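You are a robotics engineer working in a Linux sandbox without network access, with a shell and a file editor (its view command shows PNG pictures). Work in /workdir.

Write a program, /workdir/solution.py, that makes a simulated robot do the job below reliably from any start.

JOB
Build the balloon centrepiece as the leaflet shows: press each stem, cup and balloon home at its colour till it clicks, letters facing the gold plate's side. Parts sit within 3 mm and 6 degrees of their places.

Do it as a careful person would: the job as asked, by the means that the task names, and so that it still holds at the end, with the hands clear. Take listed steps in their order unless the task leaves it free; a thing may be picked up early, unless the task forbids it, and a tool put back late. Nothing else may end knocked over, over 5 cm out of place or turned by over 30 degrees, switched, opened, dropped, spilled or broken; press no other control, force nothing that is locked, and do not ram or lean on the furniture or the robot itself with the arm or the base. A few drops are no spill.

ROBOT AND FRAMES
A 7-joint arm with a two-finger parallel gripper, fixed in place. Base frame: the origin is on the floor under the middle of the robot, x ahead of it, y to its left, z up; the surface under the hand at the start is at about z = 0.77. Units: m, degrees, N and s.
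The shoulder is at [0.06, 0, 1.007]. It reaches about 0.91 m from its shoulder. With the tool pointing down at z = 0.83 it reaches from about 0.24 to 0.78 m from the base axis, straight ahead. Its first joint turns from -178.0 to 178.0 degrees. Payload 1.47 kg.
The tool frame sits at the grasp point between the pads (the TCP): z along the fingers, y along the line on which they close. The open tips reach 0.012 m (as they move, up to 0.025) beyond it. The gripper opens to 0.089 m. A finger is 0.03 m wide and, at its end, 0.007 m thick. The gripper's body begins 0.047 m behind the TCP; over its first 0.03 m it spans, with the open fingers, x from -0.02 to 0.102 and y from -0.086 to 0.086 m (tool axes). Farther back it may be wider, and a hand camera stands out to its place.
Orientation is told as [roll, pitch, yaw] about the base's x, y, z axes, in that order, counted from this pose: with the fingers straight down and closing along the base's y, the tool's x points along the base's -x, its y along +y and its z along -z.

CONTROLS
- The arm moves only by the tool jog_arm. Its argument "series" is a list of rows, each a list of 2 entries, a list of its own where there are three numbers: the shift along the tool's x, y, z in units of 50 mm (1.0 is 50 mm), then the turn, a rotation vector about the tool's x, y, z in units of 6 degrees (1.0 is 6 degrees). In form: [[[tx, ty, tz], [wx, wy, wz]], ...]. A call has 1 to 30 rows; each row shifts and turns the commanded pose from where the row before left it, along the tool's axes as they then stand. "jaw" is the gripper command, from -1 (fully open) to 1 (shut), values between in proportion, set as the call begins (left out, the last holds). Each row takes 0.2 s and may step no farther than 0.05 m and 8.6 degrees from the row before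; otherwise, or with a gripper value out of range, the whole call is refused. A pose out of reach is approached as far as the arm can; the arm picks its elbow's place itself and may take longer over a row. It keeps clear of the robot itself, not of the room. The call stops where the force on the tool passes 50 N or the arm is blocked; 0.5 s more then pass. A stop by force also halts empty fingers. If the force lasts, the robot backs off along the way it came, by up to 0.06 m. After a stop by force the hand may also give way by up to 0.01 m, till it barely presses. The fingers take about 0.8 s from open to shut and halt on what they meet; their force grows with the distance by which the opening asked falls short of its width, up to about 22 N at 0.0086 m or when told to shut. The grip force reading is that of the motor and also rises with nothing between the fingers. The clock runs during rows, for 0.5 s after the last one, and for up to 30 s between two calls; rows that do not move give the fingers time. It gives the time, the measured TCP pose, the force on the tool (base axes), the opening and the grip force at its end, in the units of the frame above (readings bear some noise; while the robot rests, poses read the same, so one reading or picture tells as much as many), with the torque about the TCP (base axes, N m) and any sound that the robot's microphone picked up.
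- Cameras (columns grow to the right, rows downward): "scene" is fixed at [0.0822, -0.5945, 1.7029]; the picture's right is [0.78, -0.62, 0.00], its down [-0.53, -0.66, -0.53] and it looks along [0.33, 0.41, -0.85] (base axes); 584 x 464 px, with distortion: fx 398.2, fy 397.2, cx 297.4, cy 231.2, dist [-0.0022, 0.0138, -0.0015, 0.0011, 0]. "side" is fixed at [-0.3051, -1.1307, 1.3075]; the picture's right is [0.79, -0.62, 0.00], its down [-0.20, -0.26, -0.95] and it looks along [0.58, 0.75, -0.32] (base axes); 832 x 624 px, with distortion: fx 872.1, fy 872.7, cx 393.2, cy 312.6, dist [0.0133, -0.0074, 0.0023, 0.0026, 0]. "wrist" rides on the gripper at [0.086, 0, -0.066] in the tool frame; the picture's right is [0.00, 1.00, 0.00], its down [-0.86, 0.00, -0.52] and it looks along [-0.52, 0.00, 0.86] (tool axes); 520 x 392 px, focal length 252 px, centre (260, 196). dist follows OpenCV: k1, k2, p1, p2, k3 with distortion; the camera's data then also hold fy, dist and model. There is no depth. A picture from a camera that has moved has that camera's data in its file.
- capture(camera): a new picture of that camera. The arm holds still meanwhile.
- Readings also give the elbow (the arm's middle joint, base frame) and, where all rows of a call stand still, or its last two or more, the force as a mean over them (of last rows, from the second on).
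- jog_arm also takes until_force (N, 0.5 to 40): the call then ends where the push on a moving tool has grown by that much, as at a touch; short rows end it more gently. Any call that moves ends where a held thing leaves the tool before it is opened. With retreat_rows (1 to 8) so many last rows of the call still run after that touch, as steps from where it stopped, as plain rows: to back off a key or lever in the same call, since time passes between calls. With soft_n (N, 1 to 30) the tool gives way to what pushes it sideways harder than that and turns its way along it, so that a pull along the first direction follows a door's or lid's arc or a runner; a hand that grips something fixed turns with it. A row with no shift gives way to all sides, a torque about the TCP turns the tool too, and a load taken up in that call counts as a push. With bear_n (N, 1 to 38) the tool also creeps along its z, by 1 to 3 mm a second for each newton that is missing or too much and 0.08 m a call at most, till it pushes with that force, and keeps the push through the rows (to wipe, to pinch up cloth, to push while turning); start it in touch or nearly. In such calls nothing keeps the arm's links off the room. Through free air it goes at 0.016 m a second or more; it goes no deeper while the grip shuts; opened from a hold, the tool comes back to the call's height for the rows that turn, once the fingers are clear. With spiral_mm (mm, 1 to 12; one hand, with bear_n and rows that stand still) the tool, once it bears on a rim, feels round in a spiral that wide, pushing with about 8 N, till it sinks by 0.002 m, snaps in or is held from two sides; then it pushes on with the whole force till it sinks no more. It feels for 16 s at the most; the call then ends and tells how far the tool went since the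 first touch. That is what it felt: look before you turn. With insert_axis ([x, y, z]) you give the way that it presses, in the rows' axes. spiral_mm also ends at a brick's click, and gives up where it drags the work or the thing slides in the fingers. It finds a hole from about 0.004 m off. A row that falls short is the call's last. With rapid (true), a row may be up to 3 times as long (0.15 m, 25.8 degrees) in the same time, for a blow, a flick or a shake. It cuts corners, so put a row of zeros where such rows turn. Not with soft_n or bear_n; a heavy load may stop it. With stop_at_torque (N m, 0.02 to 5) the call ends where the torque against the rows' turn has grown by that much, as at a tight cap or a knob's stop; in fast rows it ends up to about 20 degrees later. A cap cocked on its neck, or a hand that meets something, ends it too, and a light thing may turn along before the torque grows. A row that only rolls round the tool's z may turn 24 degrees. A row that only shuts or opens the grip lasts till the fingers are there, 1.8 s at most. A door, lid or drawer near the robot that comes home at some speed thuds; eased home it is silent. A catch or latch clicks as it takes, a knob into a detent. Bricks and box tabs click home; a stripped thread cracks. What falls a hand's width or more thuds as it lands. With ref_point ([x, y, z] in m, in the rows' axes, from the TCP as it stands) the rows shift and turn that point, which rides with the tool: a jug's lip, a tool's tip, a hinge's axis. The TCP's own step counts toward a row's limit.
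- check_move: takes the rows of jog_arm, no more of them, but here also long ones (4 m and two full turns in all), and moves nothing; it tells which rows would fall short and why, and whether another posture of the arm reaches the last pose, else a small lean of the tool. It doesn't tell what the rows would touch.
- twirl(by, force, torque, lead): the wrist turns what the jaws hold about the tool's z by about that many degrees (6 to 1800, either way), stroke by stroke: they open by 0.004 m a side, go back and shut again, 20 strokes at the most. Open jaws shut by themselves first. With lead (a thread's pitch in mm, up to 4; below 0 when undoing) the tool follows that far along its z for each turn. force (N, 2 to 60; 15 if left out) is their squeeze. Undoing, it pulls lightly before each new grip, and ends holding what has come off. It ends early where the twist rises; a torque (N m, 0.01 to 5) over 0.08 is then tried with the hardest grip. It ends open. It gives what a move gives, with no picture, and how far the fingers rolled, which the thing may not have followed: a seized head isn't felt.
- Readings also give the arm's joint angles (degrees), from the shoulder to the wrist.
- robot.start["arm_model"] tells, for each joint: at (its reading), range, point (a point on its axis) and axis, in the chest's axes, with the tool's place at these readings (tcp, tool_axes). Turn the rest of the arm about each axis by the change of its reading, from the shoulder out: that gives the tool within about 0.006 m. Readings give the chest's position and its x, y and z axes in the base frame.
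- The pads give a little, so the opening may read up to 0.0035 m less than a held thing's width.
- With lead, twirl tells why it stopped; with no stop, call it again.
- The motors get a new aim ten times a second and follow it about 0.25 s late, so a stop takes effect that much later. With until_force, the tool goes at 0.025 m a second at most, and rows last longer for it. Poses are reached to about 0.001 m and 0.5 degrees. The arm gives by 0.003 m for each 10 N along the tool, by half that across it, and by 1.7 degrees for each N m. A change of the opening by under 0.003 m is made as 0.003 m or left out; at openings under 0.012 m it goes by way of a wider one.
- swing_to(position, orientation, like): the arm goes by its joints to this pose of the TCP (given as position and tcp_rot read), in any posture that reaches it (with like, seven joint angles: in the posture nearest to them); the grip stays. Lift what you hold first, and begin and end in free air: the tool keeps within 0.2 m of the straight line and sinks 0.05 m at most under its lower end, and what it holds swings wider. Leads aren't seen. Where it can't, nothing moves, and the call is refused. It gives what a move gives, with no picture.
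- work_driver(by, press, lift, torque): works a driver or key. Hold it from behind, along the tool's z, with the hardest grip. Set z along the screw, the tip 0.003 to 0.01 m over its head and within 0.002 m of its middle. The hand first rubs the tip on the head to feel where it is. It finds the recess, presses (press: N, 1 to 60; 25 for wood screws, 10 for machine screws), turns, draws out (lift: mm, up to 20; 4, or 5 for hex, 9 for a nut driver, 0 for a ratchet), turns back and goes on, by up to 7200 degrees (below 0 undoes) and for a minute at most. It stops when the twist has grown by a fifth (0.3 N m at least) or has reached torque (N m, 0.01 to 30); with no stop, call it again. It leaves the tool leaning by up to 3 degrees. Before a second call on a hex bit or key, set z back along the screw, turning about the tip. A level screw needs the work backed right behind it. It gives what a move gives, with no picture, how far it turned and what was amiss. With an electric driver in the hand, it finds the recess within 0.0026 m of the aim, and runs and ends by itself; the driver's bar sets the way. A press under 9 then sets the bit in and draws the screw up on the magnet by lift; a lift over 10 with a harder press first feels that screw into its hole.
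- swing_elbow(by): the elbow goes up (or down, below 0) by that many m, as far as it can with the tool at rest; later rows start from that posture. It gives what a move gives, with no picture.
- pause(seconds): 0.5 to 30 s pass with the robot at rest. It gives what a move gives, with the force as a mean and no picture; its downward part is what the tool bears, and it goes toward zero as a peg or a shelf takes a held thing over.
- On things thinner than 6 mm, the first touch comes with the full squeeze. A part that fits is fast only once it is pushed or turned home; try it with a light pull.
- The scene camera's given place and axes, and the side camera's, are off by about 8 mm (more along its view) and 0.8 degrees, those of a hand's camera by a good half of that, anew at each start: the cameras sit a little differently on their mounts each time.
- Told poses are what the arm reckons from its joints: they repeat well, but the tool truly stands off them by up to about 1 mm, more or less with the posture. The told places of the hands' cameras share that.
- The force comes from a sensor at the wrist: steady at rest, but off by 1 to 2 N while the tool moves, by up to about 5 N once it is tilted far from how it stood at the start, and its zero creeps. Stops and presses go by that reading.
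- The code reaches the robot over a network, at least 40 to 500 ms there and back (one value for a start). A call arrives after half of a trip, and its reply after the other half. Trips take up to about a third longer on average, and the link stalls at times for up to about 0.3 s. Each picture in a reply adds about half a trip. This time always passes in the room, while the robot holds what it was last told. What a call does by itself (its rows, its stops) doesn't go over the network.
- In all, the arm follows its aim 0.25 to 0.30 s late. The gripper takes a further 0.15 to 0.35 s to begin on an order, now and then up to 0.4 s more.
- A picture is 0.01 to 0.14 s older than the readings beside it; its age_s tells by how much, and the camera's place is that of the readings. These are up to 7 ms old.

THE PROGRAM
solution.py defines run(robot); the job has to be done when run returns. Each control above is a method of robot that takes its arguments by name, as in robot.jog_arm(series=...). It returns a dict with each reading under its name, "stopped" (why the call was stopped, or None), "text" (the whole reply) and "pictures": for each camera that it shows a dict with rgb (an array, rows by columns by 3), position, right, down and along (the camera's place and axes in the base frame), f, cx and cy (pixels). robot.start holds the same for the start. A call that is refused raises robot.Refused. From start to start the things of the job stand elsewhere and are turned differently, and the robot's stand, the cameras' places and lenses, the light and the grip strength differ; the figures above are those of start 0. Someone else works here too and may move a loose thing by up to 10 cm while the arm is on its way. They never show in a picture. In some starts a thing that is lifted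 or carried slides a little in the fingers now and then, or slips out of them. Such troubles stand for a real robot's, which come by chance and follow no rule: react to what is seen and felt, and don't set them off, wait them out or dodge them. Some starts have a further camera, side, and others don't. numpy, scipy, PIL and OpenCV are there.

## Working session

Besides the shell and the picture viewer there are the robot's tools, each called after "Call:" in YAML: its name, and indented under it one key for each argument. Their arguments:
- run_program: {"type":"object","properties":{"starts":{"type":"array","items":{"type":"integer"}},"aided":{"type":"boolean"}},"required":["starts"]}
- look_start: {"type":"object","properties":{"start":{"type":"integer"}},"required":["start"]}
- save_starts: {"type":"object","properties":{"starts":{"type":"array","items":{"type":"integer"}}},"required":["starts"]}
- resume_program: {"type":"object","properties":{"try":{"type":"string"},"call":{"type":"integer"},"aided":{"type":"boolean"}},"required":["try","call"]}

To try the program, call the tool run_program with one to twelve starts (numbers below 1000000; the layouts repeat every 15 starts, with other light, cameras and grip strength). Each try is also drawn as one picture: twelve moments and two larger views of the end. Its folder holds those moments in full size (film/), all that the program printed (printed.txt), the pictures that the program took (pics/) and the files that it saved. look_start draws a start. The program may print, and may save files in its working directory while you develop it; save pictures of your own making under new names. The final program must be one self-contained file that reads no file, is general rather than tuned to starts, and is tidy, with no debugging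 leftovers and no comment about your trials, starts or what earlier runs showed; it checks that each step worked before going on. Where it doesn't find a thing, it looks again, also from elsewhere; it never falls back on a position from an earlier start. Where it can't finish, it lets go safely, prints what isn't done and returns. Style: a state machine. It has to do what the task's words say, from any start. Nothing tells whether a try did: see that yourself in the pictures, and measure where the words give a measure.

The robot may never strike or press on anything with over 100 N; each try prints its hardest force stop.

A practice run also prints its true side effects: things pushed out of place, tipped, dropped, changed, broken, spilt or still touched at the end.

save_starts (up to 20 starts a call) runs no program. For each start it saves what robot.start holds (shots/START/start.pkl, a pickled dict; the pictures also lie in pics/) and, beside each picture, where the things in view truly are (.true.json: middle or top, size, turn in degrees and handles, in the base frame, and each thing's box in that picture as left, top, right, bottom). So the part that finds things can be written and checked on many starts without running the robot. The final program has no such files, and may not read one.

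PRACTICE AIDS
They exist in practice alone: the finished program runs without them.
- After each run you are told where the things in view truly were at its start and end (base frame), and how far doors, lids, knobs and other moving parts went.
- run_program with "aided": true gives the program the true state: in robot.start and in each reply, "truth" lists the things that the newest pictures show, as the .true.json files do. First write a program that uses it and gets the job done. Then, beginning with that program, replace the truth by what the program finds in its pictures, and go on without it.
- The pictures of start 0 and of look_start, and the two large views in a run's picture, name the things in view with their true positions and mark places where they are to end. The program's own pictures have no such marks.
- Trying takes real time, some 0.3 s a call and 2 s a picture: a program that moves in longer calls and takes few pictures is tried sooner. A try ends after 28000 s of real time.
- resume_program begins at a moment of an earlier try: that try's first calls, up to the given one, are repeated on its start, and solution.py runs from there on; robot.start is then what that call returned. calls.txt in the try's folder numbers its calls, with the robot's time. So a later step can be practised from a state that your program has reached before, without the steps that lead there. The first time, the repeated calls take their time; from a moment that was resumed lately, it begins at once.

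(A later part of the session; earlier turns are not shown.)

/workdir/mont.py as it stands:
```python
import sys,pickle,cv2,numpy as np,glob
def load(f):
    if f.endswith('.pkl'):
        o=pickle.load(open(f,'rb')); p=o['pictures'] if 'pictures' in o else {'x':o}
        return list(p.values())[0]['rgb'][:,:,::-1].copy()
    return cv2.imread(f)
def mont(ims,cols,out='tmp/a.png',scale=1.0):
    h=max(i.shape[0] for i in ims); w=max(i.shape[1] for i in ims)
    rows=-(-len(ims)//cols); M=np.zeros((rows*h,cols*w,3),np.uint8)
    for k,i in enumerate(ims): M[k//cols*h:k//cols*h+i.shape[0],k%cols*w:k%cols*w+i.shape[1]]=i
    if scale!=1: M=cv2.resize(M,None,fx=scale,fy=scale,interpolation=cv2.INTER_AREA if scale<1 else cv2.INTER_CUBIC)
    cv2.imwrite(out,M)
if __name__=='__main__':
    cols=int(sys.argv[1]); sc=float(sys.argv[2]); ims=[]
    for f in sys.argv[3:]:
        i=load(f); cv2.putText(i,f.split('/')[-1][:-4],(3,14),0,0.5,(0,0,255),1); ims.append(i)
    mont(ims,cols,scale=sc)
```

View /workdir/tmp/a.png

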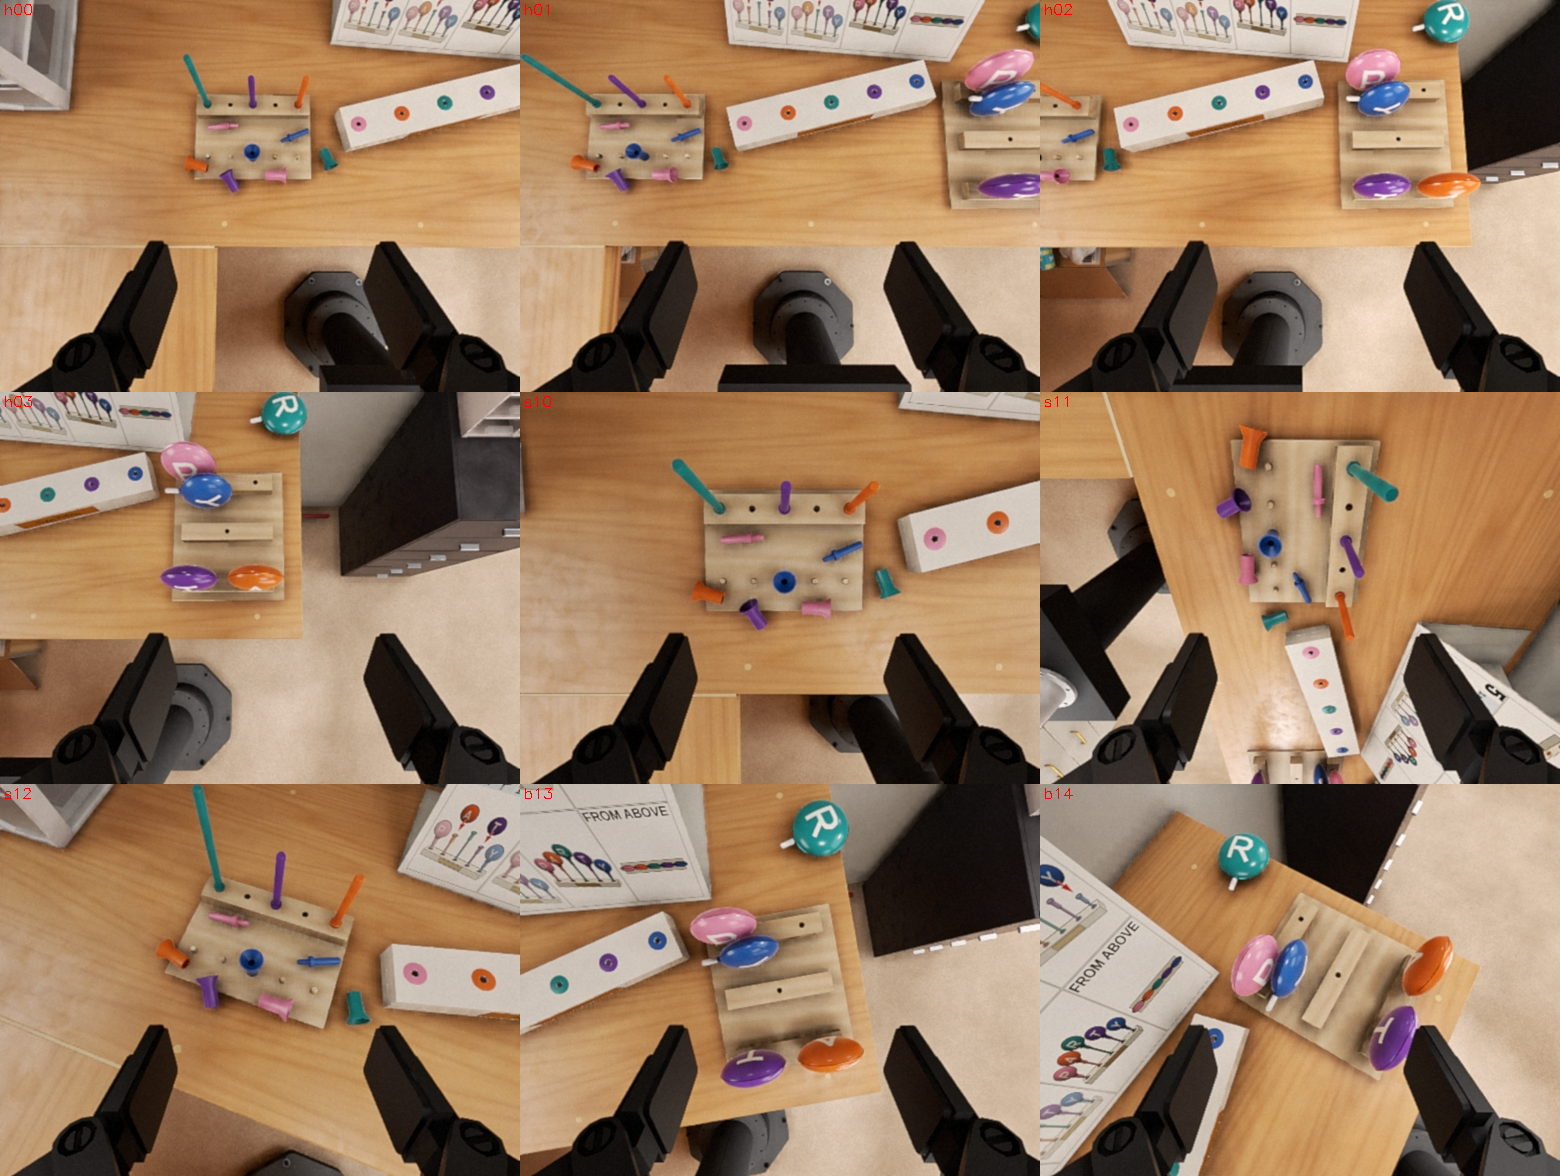

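```bash
cd /workdir; cat runs/006_start0/solution.py; cut -c1-170 runs/006_start0/printed.txt | head -50; python3 - <<'E'
import pickle,cv2,numpy as np,glob
from mont import *
ims=[]
for f in sorted(glob.glob('runs/004_start0/g*.pkl')):
    o=pickle.load(open(f,'rb')); 
    for c,p in o['pictures'].items():
        P,R,w,q=o['pose']; C=np.column_stack([p['right'],p['down'],p['along']]); Y=(P-R[:,2]*0.07-p['position'])@C; uv=(Y[:2]/Y[2]*p['f']+[p['cx'],p['cy']]).astype(int)
        print(f,c,P,w,uv,Y[2]/p['f'])
        im=p['rgb'][max(0,uv[1]-110):uv[1]+110,max(0,uv[0]-110):uv[0]+110,::-1]
        ims.append(cv2.resize((255*(im/255.)**0.55).astype(np.uint8),None,fx=2.2,fy=2.2,interpolation=cv2.INTER_CUBIC))
mont(ims,3)
E
```

```text
import sys; sys.path.insert(0,'/workdir')
from lib0 import *
def run(robot):
    a=Arm(robot)
    n=[0]
    def shot(tag,cam='wrist'):
        o=robot.capture(camera=cam); o['pose']=(a.p,a.R,a.o['width'],a.o['joint angles'])
        pickle.dump(o,open(f'{tag}{n[0]:02d}.pkl','wb')); n[0]+=1; return o
    W=np.array([0.5044,-0.0770,0.8035]); ex=np.array([np.cos(np.radians(-86.19)),np.sin(np.radians(-86.19)),0])
    hole=lambda k: W+ex*(k-2)*0.078
    R=rot_of([0,0,0]); R=rot_of([0,0,-70])
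    swing(a,[0.457,0.25,1.0],R)
    jaw(a,0.03); go(a,[0.4572,0.2495,0.9],R); go(a,[0.4572,0.2495,0.86],R)
    print(brief(jaw(a,0))); o=shot('a'); print(tr(o,'purple balloon stem'))
    go(a,[0.4572,0.2495,0.95],R); print(brief(a.o)); 
    R=rot_of([0,0,-70])
    go(a,hole(3)+Z*0.15,R); go(a,hole(3)+Z*0.084,R); o=shot('a'); print(brief(a.o),tr(o,'purple balloon stem'))
    for i in range(24):
        o=shift(a,-Z*0.001); print(brief(o)[:200],tr(o,'purple balloon stem'))
        if o['force'][2]>30: break
    shot('a'); jaw(a,0.03); go(a,a.p+Z*0.1); o=shot('a'); print(tr(o,'purple balloon stem'))
    go(a,[0.367,0.29,1.0],rot_of([0,0,-90])); R=a.R
    jaw(a,0.05); go(a,[0.3672,0.2895,0.85],R); go(a,[0.3672,0.2895,0.81],R)
    print(brief(jaw(a,0))); o=shot('a'); print(tr(o,'purple balloon cup'))
    go(a,a.p+Z*0.15); R=rot_of([0,0,-70]); go(a,hole(3)+Z*0.16,R); o=shot('a'); print(brief(a.o),tr(o,'purple balloon cup'))
    go(a,hole(3)+Z*0.123,R); o=shot('a'); print(brief(a.o),tr(o,'purple balloon cup'))
    for i in range(24):
        o=shift(a,-Z*0.001); print(brief(o)[:200],tr(o,'purple balloon cup'))
        if o['force'][2]>30: break
    shot('a'); jaw(a,0.05); go(a,a.p+Z*0.1); o=shot('a'); print(tr(o,'purple balloon cup'))
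swing [ 32.  -1.  -0. 113.  -0.  68. -78.] [32.5, -1.2, -0.4, 112.8, 0.0, 68.5, -77.9] [ 0.1 -0.7 -0.1] 2.2 None
t9.4 p[0.457, 0.2502, 0.8598] r[0.2, 0.2, -70.2] F[0.1, -0.1, 0.0] M[0.01, 0.02, 0.0] w0.0099 g21.9 None {'mean force': [0.03, -0.11, 0.02]}
([0.457, 0.25, 0.831], -90.0, 0)
t12.2 p[0.4572, 0.2498, 0.9505] r[0.0, -0.1, -70.2] F[0.1, 0.0, -0.1] M[0.0, 0.01, -0.01] w0.0099 g22.8 None {'mean force': [0.06, -0.1, 0.05]}
t19.7 p[0.5094, -0.1547, 0.8879] r[0.0, 0.0, -70.2] F[0.1, -0.2, 0.1] M[0.04, 0.01, 0.0] w0.0099 g21.6 None {'mean force': [0.06, -0.32, -0.21]} ([0.509, -0.155, 0.859], 
t21.1 p[0.5092, -0.1545, 0.8867] r[0.0, 0.0, -70.2] F[-0.1, -0.1, -0.1] M[0.01, -0.01, 0.0] w0.0099 g21.6 None {} ([0.509, -0.155, 0.858], -90.0, 0)
t22.2 p[0.5091, -0.1545, 0.8859] r[0.0, 0.0, -70.2] F[0.1, -0.2, 0.0] M[0.03, 0.0, 0.01] w0.0099 g21.5 None {} ([0.509, -0.155, 0.857], -90.0, 0)
t23.2 p[0.509, -0.1546, 0.8847] r[0.0, 0.0, -70.2] F[0.0, -0.2, -0.1] M[0.03, 0.0, 0.0] w0.0099 g21.7 None {} ([0.509, -0.155, 0.856], -90.0, 0)
t24.2 p[0.509, -0.1545, 0.8837] r[0.0, 0.0, -70.2] F[0.0, 0.0, -0.2] M[-0.01, 0.0, 0.0] w0.0099 g22.1 None {} ([0.509, -0.155, 0.855], -90.0, 0)
t25.2 p[0.5093, -0.1547, 0.8826] r[0.0, 0.0, -70.2] F[0.1, -0.2, 0.1] M[0.03, 0.01, 0.0] w0.0099 g21.8 None {} ([0.509, -0.155, 0.854], -90.0, 0)
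t26.3 p[0.509, -0.1545, 0.8816] r[0.0, 0.0, -70.2] F[0.0, 0.0, 0.1] M[-0.01, 0.0, 0.0] w0.0099 g22.0 None {} ([0.509, -0.155, 0.853], -90.0, 0)
t27.3 p[0.5092, -0.1543, 0.8807] r[0.0, 0.1, -70.2] F[0.0, 0.4, 0.5] M[0.06, -0.04, 0.01] w0.0099 g22.3 None {} ([0.509, -0.155, 0.852], -90.0, 0)
t28.3 p[0.5089, -0.1543, 0.8797] r[0.0, 0.0, -70.2] F[0.1, 0.2, 0.3] M[0.05, 0.01, 0.0] w0.0099 g21.7 None {} ([0.509, -0.155, 0.851], -90.0, 0)
t29.4 p[0.509, -0.1542, 0.8785] r[0.0, 0.0, -70.2] F[0.2, -0.1, 0.2] M[0.02, 0.02, 0.0] w0.0099 g22.0 None {} ([0.509, -0.155, 0.85], -90.0, 0)
t30.5 p[0.5089, -0.1542, 0.8778] r[0.0, 0.0, -70.2] F[0.1, -0.1, 0.2] M[0.01, 0.01, 0.0] w0.0099 g21.6 None {} ([0.509, -0.155, 0.849], -90.0, 0)
t31.7 p[0.509, -0.1543, 0.8766] r[0.0, 0.0, -70.2] F[0.2, -0.1, 0.2] M[0.02, 0.03, 0.0] w0.0099 g21.5 None {} ([0.509, -0.155, 0.848], -90.0, 0)
t32.7 p[0.5088, -0.1541, 0.8757] r[0.0, 0.0, -70.2] F[0.1, -0.1, 0.0] M[0.01, 0.01, 0.0] w0.0099 g21.2 None {} ([0.509, -0.155, 0.847], -90.0, 0)
t33.8 p[0.5086, -0.1542, 0.8757] r[0.0, 0.0, -70.2] F[0.0, 0.1, 0.0] M[0.01, 0.01, 0.0] w0.0099 g22.2 None {} ([0.509, -0.155, 0.847], -90.0, 0)
t34.9 p[0.5089, -0.1541, 0.8745] r[0.0, 0.0, -70.2] F[0.0, -0.1, 0.0] M[0.01, 0.0, 0.0] w0.0099 g22.2 None {} ([0.509, -0.155, 0.846], -90.0, 0)
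t35.9 p[0.509, -0.1542, 0.873] r[0.0, 0.0, -70.2] F[0.0, 0.0, 0.1] M[0.02, 0.0, 0.0] w0.0099 g21.9 None {} ([0.509, -0.155, 0.845], -90.0, 0)
t36.9 p[0.5091, -0.1543, 0.872] r[0.0, 0.0, -70.2] F[0.0, -0.2, -0.1] M[0.04, 0.01, 0.0] w0.0099 g21.6 None {} ([0.509, -0.155, 0.843], -90.0, 0)
t38.1 p[0.5089, -0.1543, 0.8709] r[0.0, 0.0, -70.2] F[0.5, 0.5, -0.2] M[0.12, 0.01, 0.0] w0.0099 g21.4 None {} ([0.509, -0.155, 0.842], -90.0, 0)
t39.1 p[0.5089, -0.1541, 0.8702] r[0.0, 0.0, -70.2] F[0.4, 0.3, -0.1] M[0.05, -0.02, 0.0] w0.0099 g22.2 None {} ([0.509, -0.154, 0.841], -90.0, 0)
t40.2 p[0.5089, -0.1541, 0.8691] r[0.0, 0.0, -70.2] F[0.4, 0.1, 0.1] M[0.05, -0.01, 0.0] w0.0099 g21.6 None {} ([0.509, -0.154, 0.84], -90.0, 0)
t41.2 p[0.509, -0.1541, 0.869] r[0.0, 0.0, -70.2] F[-0.1, 0.3, 2.3] M[0.02, 0.01, 0.0] w0.0099 g22.0 None {} ([0.509, -0.154, 0.84], -90.0, 0)
t42.3 p[0.5091, -0.1541, 0.869] r[0.0, 0.0, -70.2] F[-0.7, 0.5, 4.5] M[0.04, 0.07, 0.0] w0.0099 g22.2 None {} ([0.509, -0.154, 0.84], -90.0, 0)
t43.4 p[0.5094, -0.1542, 0.8689] r[0.0, 0.1, -70.2] F[-1.4, 0.8, 6.4] M[0.05, 0.12, 0.0] w0.0099 g21.9 None {} ([0.51, -0.154, 0.84], -90.0, 0)
t44.4 p[0.5096, -0.1542, 0.869] r[-0.1, 0.1, -70.2] F[-2.1, 1.0, 8.2] M[0.06, 0.18, 0.0] w0.0099 g22.0 None {} ([0.51, -0.154, 0.84], -90.0, 0)
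t45.5 p[0.5099, -0.1542, 0.869] r[-0.1, 0.1, -70.2] F[-3.1, 1.3, 10.3] M[0.08, 0.21, 0.0] w0.0099 g21.8 None {} ([0.51, -0.154, 0.84], -90.0, 0)
([0.51, -0.154, 0.84], -90.0, 0)
t64.7 p[0.3673, 0.2895, 0.8089] r[0.1, -0.1, -89.9] F[0.1, -0.2, 0.1] M[0.03, 0.02, -0.01] w0.0284 g21.6 None {'mean force': [-0.21, -0.28, 0.97]}
([0.367, 0.29, 0.796], -90.0, 0)
t74.0 p[0.5112, -0.1545, 0.9646] r[0.1, -0.1, -70.1] F[0.0, -0.1, 0.0] M[0.02, 0.01, -0.01] w0.0284 g22.0 None {'mean force': [0.04, -0.27, -0.09]} ([0.511, -0.154, 0.952
t76.2 p[0.5098, -0.1552, 0.9268] r[0.0, -0.1, -69.7] F[0.1, -0.1, -0.1] M[0.01, 0.01, -0.01] w0.0284 g21.9 None {'mean force': [0.27, -0.16, -0.34]} ([0.509, -0.154, 0.91
t77.8 p[0.5096, -0.1553, 0.9258] r[0.0, -0.1, -69.7] F[0.0, 0.1, 0.1] M[-0.01, 0.01, -0.01] w0.0284 g22.1 None {} ([0.509, -0.154, 0.913], -70.0, 0)
t78.8 p[0.5097, -0.1551, 0.9251] r[0.0, -0.1, -69.7] F[0.0, 0.0, 0.0] M[0.0, 0.0, -0.01] w0.0284 g21.6 None {} ([0.509, -0.154, 0.912], -70.0, 0)
t79.9 p[0.5097, -0.1549, 0.9239] r[0.0, -0.1, -69.7] F[0.1, 0.0, 0.1] M[0.0, 0.01, 0.0] w0.0284 g21.9 None {} ([0.509, -0.154, 0.911], -70.0, 0)
t80.9 p[0.5098, -0.1551, 0.9227] r[0.0, -0.1, -69.7] F[0.0, -0.1, 0.0] M[0.01, 0.0, 0.0] w0.0284 g22.1 None {} ([0.509, -0.154, 0.91], -70.0, 0)
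t81.9 p[0.5097, -0.1551, 0.9218] r[0.0, -0.1, -69.7] F[0.2, -0.1, 0.2] M[0.01, 0.02, -0.01] w0.0284 g21.2 None {} ([0.509, -0.154, 0.909], -70.0, 0)
t83.0 p[0.5097, -0.1552, 0.9206] r[0.0, -0.1, -69.7] F[0.0, -0.1, 0.1] M[0.01, -0.01, -0.01] w0.0284 g22.4 None {} ([0.509, -0.154, 0.908], -70.0, 0)
t84.0 p[0.5096, -0.155, 0.9197] r[0.0, -0.1, -69.7] F[0.1, -0.1, 0.1] M[0.01, 0.03, -0.01] w0.0284 g22.3 None {} ([0.509, -0.154, 0.907], -70.0, 0)
t85.0 p[0.5096, -0.1549, 0.9187] r[0.0, -0.1, -69.7] F[-0.1, -0.1, 0.0] M[0.02, -0.01, -0.01] w0.0284 g21.9 None {} ([0.509, -0.154, 0.906], -70.0, 0)
t86.0 p[0.5095, -0.1552, 0.9175] r[0.0, -0.1, -69.7] F[0.0, -0.3, 0.0] M[0.04, 0.0, 0.0] w0.0284 g21.5 None {} ([0.509, -0.154, 0.905], -70.0, 0)
t87.1 p[0.5095, -0.1549, 0.9164] r[0.0, -0.1, -69.7] F[0.1, 0.0, 0.0] M[0.01, 0.01, -0.01] w0.0284 g21.9 None {} ([0.509, -0.154, 0.904], -70.0, 0)
t88.1 p[0.5095, -0.1551, 0.9155] r[0.0, -0.1, -69.7] F[-0.2, -0.1, -0.1] M[0.02, -0.02, -0.01] w0.0284 g22.2 None {} ([0.509, -0.154, 0.903], -70.0, 0)
t89.1 p[0.5093, -0.1551, 0.9145] r[0.0, -0.1, -69.7] F[0.0, 0.0, -0.2] M[-0.01, 0.01, -0.01] w0.0284 g22.0 None {} ([0.509, -0.154, 0.902], -70.0, 0)
t90.2 p[0.5095, -0.155, 0.9136] r[0.0, -0.1, -69.7] F[0.1, 0.2, 0.0] M[-0.02, 0.02, -0.01] w0.0284 g21.8 None {} ([0.509, -0.154, 0.9], -70.0, 0)
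t91.2 p[0.5095, -0.1549, 0.9122] r[0.0, -0.1, -69.7] F[0.2, 0.1, -0.1] M[0.0, 0.04, 0.0] w0.0284 g22.1 None {} ([0.509, -0.154, 0.899], -70.0, 0)
t92.3 p[0.5093, -0.1552, 0.9115] r[0.0, -0.1, -69.7] F[0.1, -0.1, 0.0] M[0.02, 0.02, -0.01] w0.0284 g22.3 None {} ([0.509, -0.154, 0.898], -70.0, 0)
t93.3 p[0.5095, -0.1551, 0.9108] r[0.1, -0.1, -69.7] F[0.1, 0.1, 0.5] M[0.01, -0.01, -0.01] w0.0284 g22.6 None {} ([0.509, -0.154, 0.898], -70.0, 0)
runs/004_start0/g22.pkl side [ 0.1499 -0.5503  1.    ] 0.0889 [394 296] 0.0008883096964337425
runs/004_start0/g23.pkl side [ 0.1497 -0.5501  0.9998] 0.0889 [394 296] 0.0008884526916895056
runs/004_start0/g24.pkl side [ 0.1496 -0.5501  0.9997] 0.0 [394 296] 0.0008884231767256254
runs/004_start0/g25.pkl wrist [ 0.1496 -0.5501  0.9997] 0.0 [258 664] 0.00016317427823234746Traceback (most recent call last):
  File "<stdin>", line 10, in <module>
cv2.error: OpenCV(4.12.0) /io/opencv/modules/imgproc/src/resize.cpp:4208: error: (-215:Assertion failed) !ssize.empty() in function 'resize'
```

View /workdir/tmp/a.png

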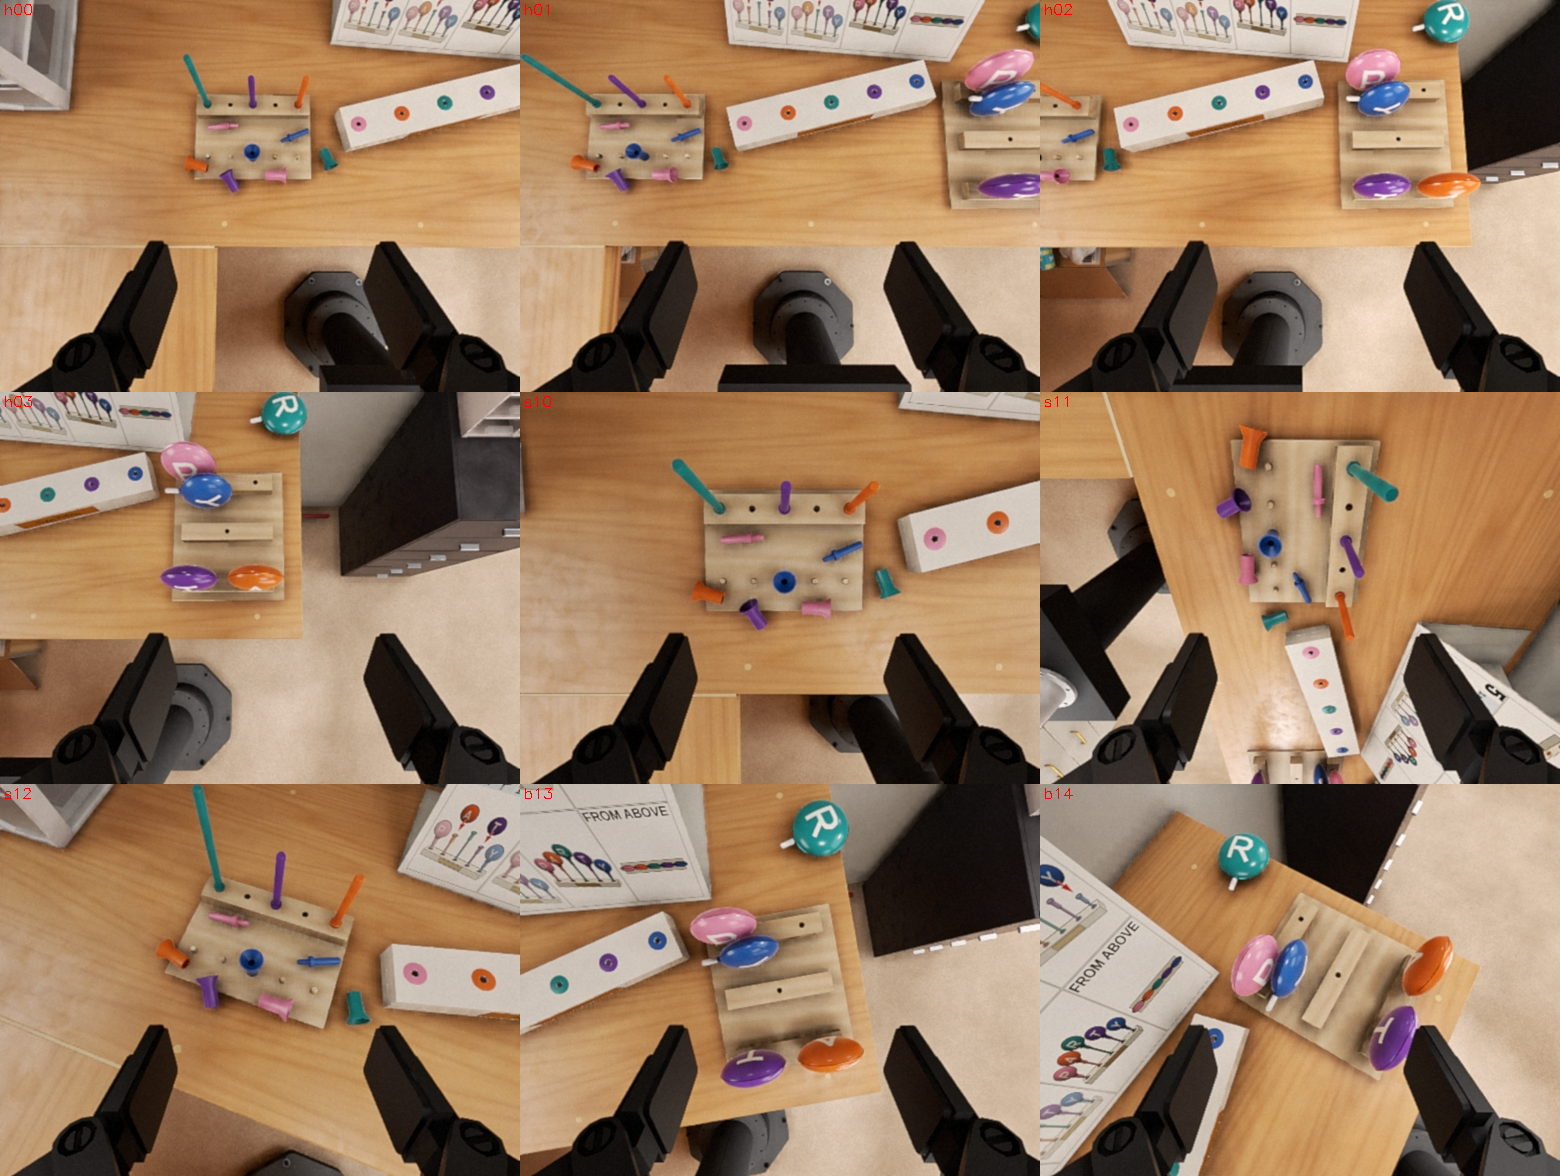

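```bash
cd /workdir; python3 - <<'E'
import pickle,cv2,numpy as np,glob
from mont import *
ims=[]
for f in sorted(glob.glob('runs/004_start0/g2[234].pkl')):
    o=pickle.load(open(f,'rb')); 
    for c,p in o['pictures'].items():
        P,R,w,q=o['pose']; C=np.column_stack([p['right'],p['down'],p['along']]); Y=(P-R[:,2]*0.09-p['position'])@C; uv=(Y[:2]/Y[2]*p['f']+[p['cx'],p['cy']]).astype(int)
        print((R.T@p['along']).round(2))
        im=p['rgb'][max(0,uv[1]-150):uv[1]+150,max(0,uv[0]-130):uv[0]+130,::-1]
        ims.append(cv2.resize((255*(im/255.)**0.55).astype(np.uint8),None,fx=2,fy=2,interpolation=cv2.INTER_CUBIC))
mont(ims,3)
E
```

```text
[ 0.92 -0.24  0.32]
[-0.23 -0.92  0.32]
[-0.23 -0.92  0.32]
```

View /workdir/tmp/a.png

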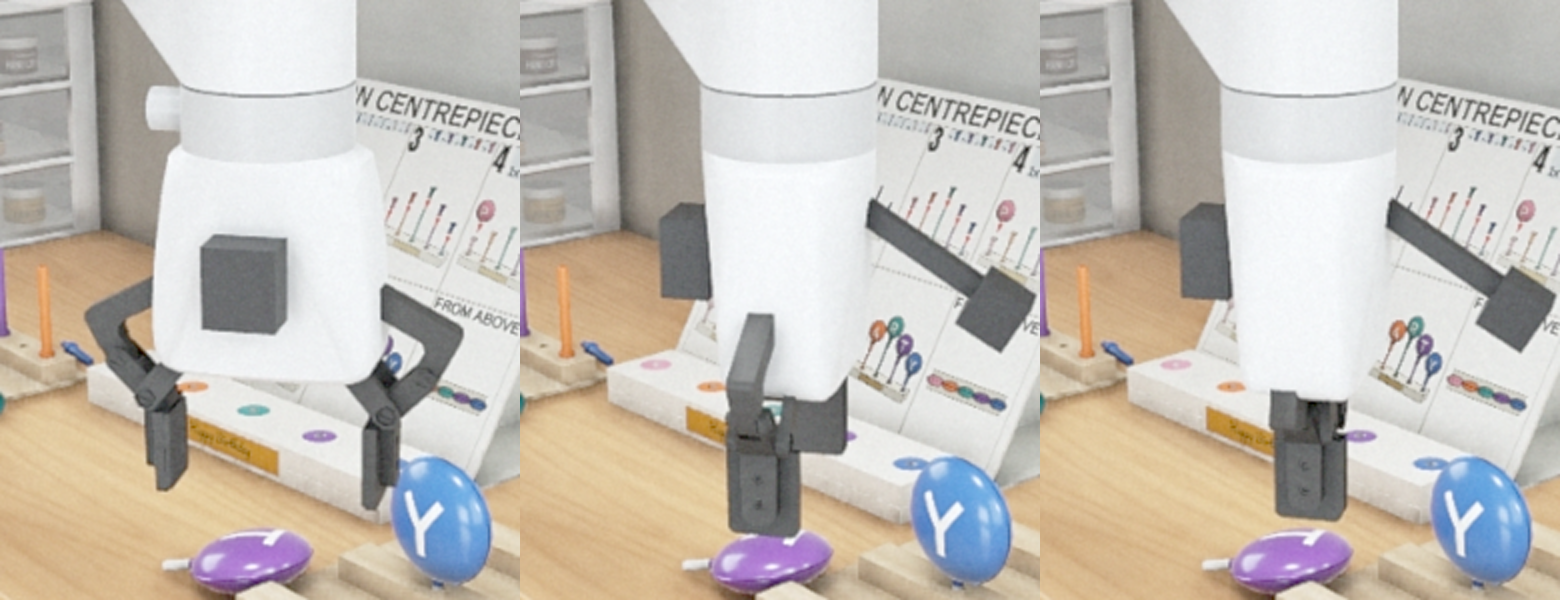

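```bash
cd /workdir; ls runs/006_start0 runs/009_start0 runs/010_start0 runs/011_start0 | tr '\n' ' '; python3 mont.py 3 1 runs/006_start0/a0[0145].pkl runs/010_start0/a0[0-1].pkl runs/011_start0/a0[0-2].pkl
```

```text
runs/006_start0: a00.pkl a01.pkl a02.pkl a03.pkl a04.pkl a05.pkl a06.pkl a07.pkl a08.pkl calls.txt film film.png pics printed.txt solution.py  runs/009_start0: a00.pkl a01.pkl a02.pkl a03.pkl a04.pkl a05.pkl a06.pkl a08.pkl a10.pkl a11.pkl calls.txt film film.png pics printed.txt s07.pkl s09.pkl s12.pkl solution.py  runs/010_start0: a00.pkl a01.pkl a02.pkl a03.pkl a05.pkl a07.pkl a08.pkl calls.txt film film.png pics printed.txt s04.pkl s06.pkl s09.pkl solution.py  runs/011_start0: a00.pkl a01.pkl a02.pkl a03.pkl a04.pkl a05.pkl calls.txt film film.png pics printed.txt solution.py 
```

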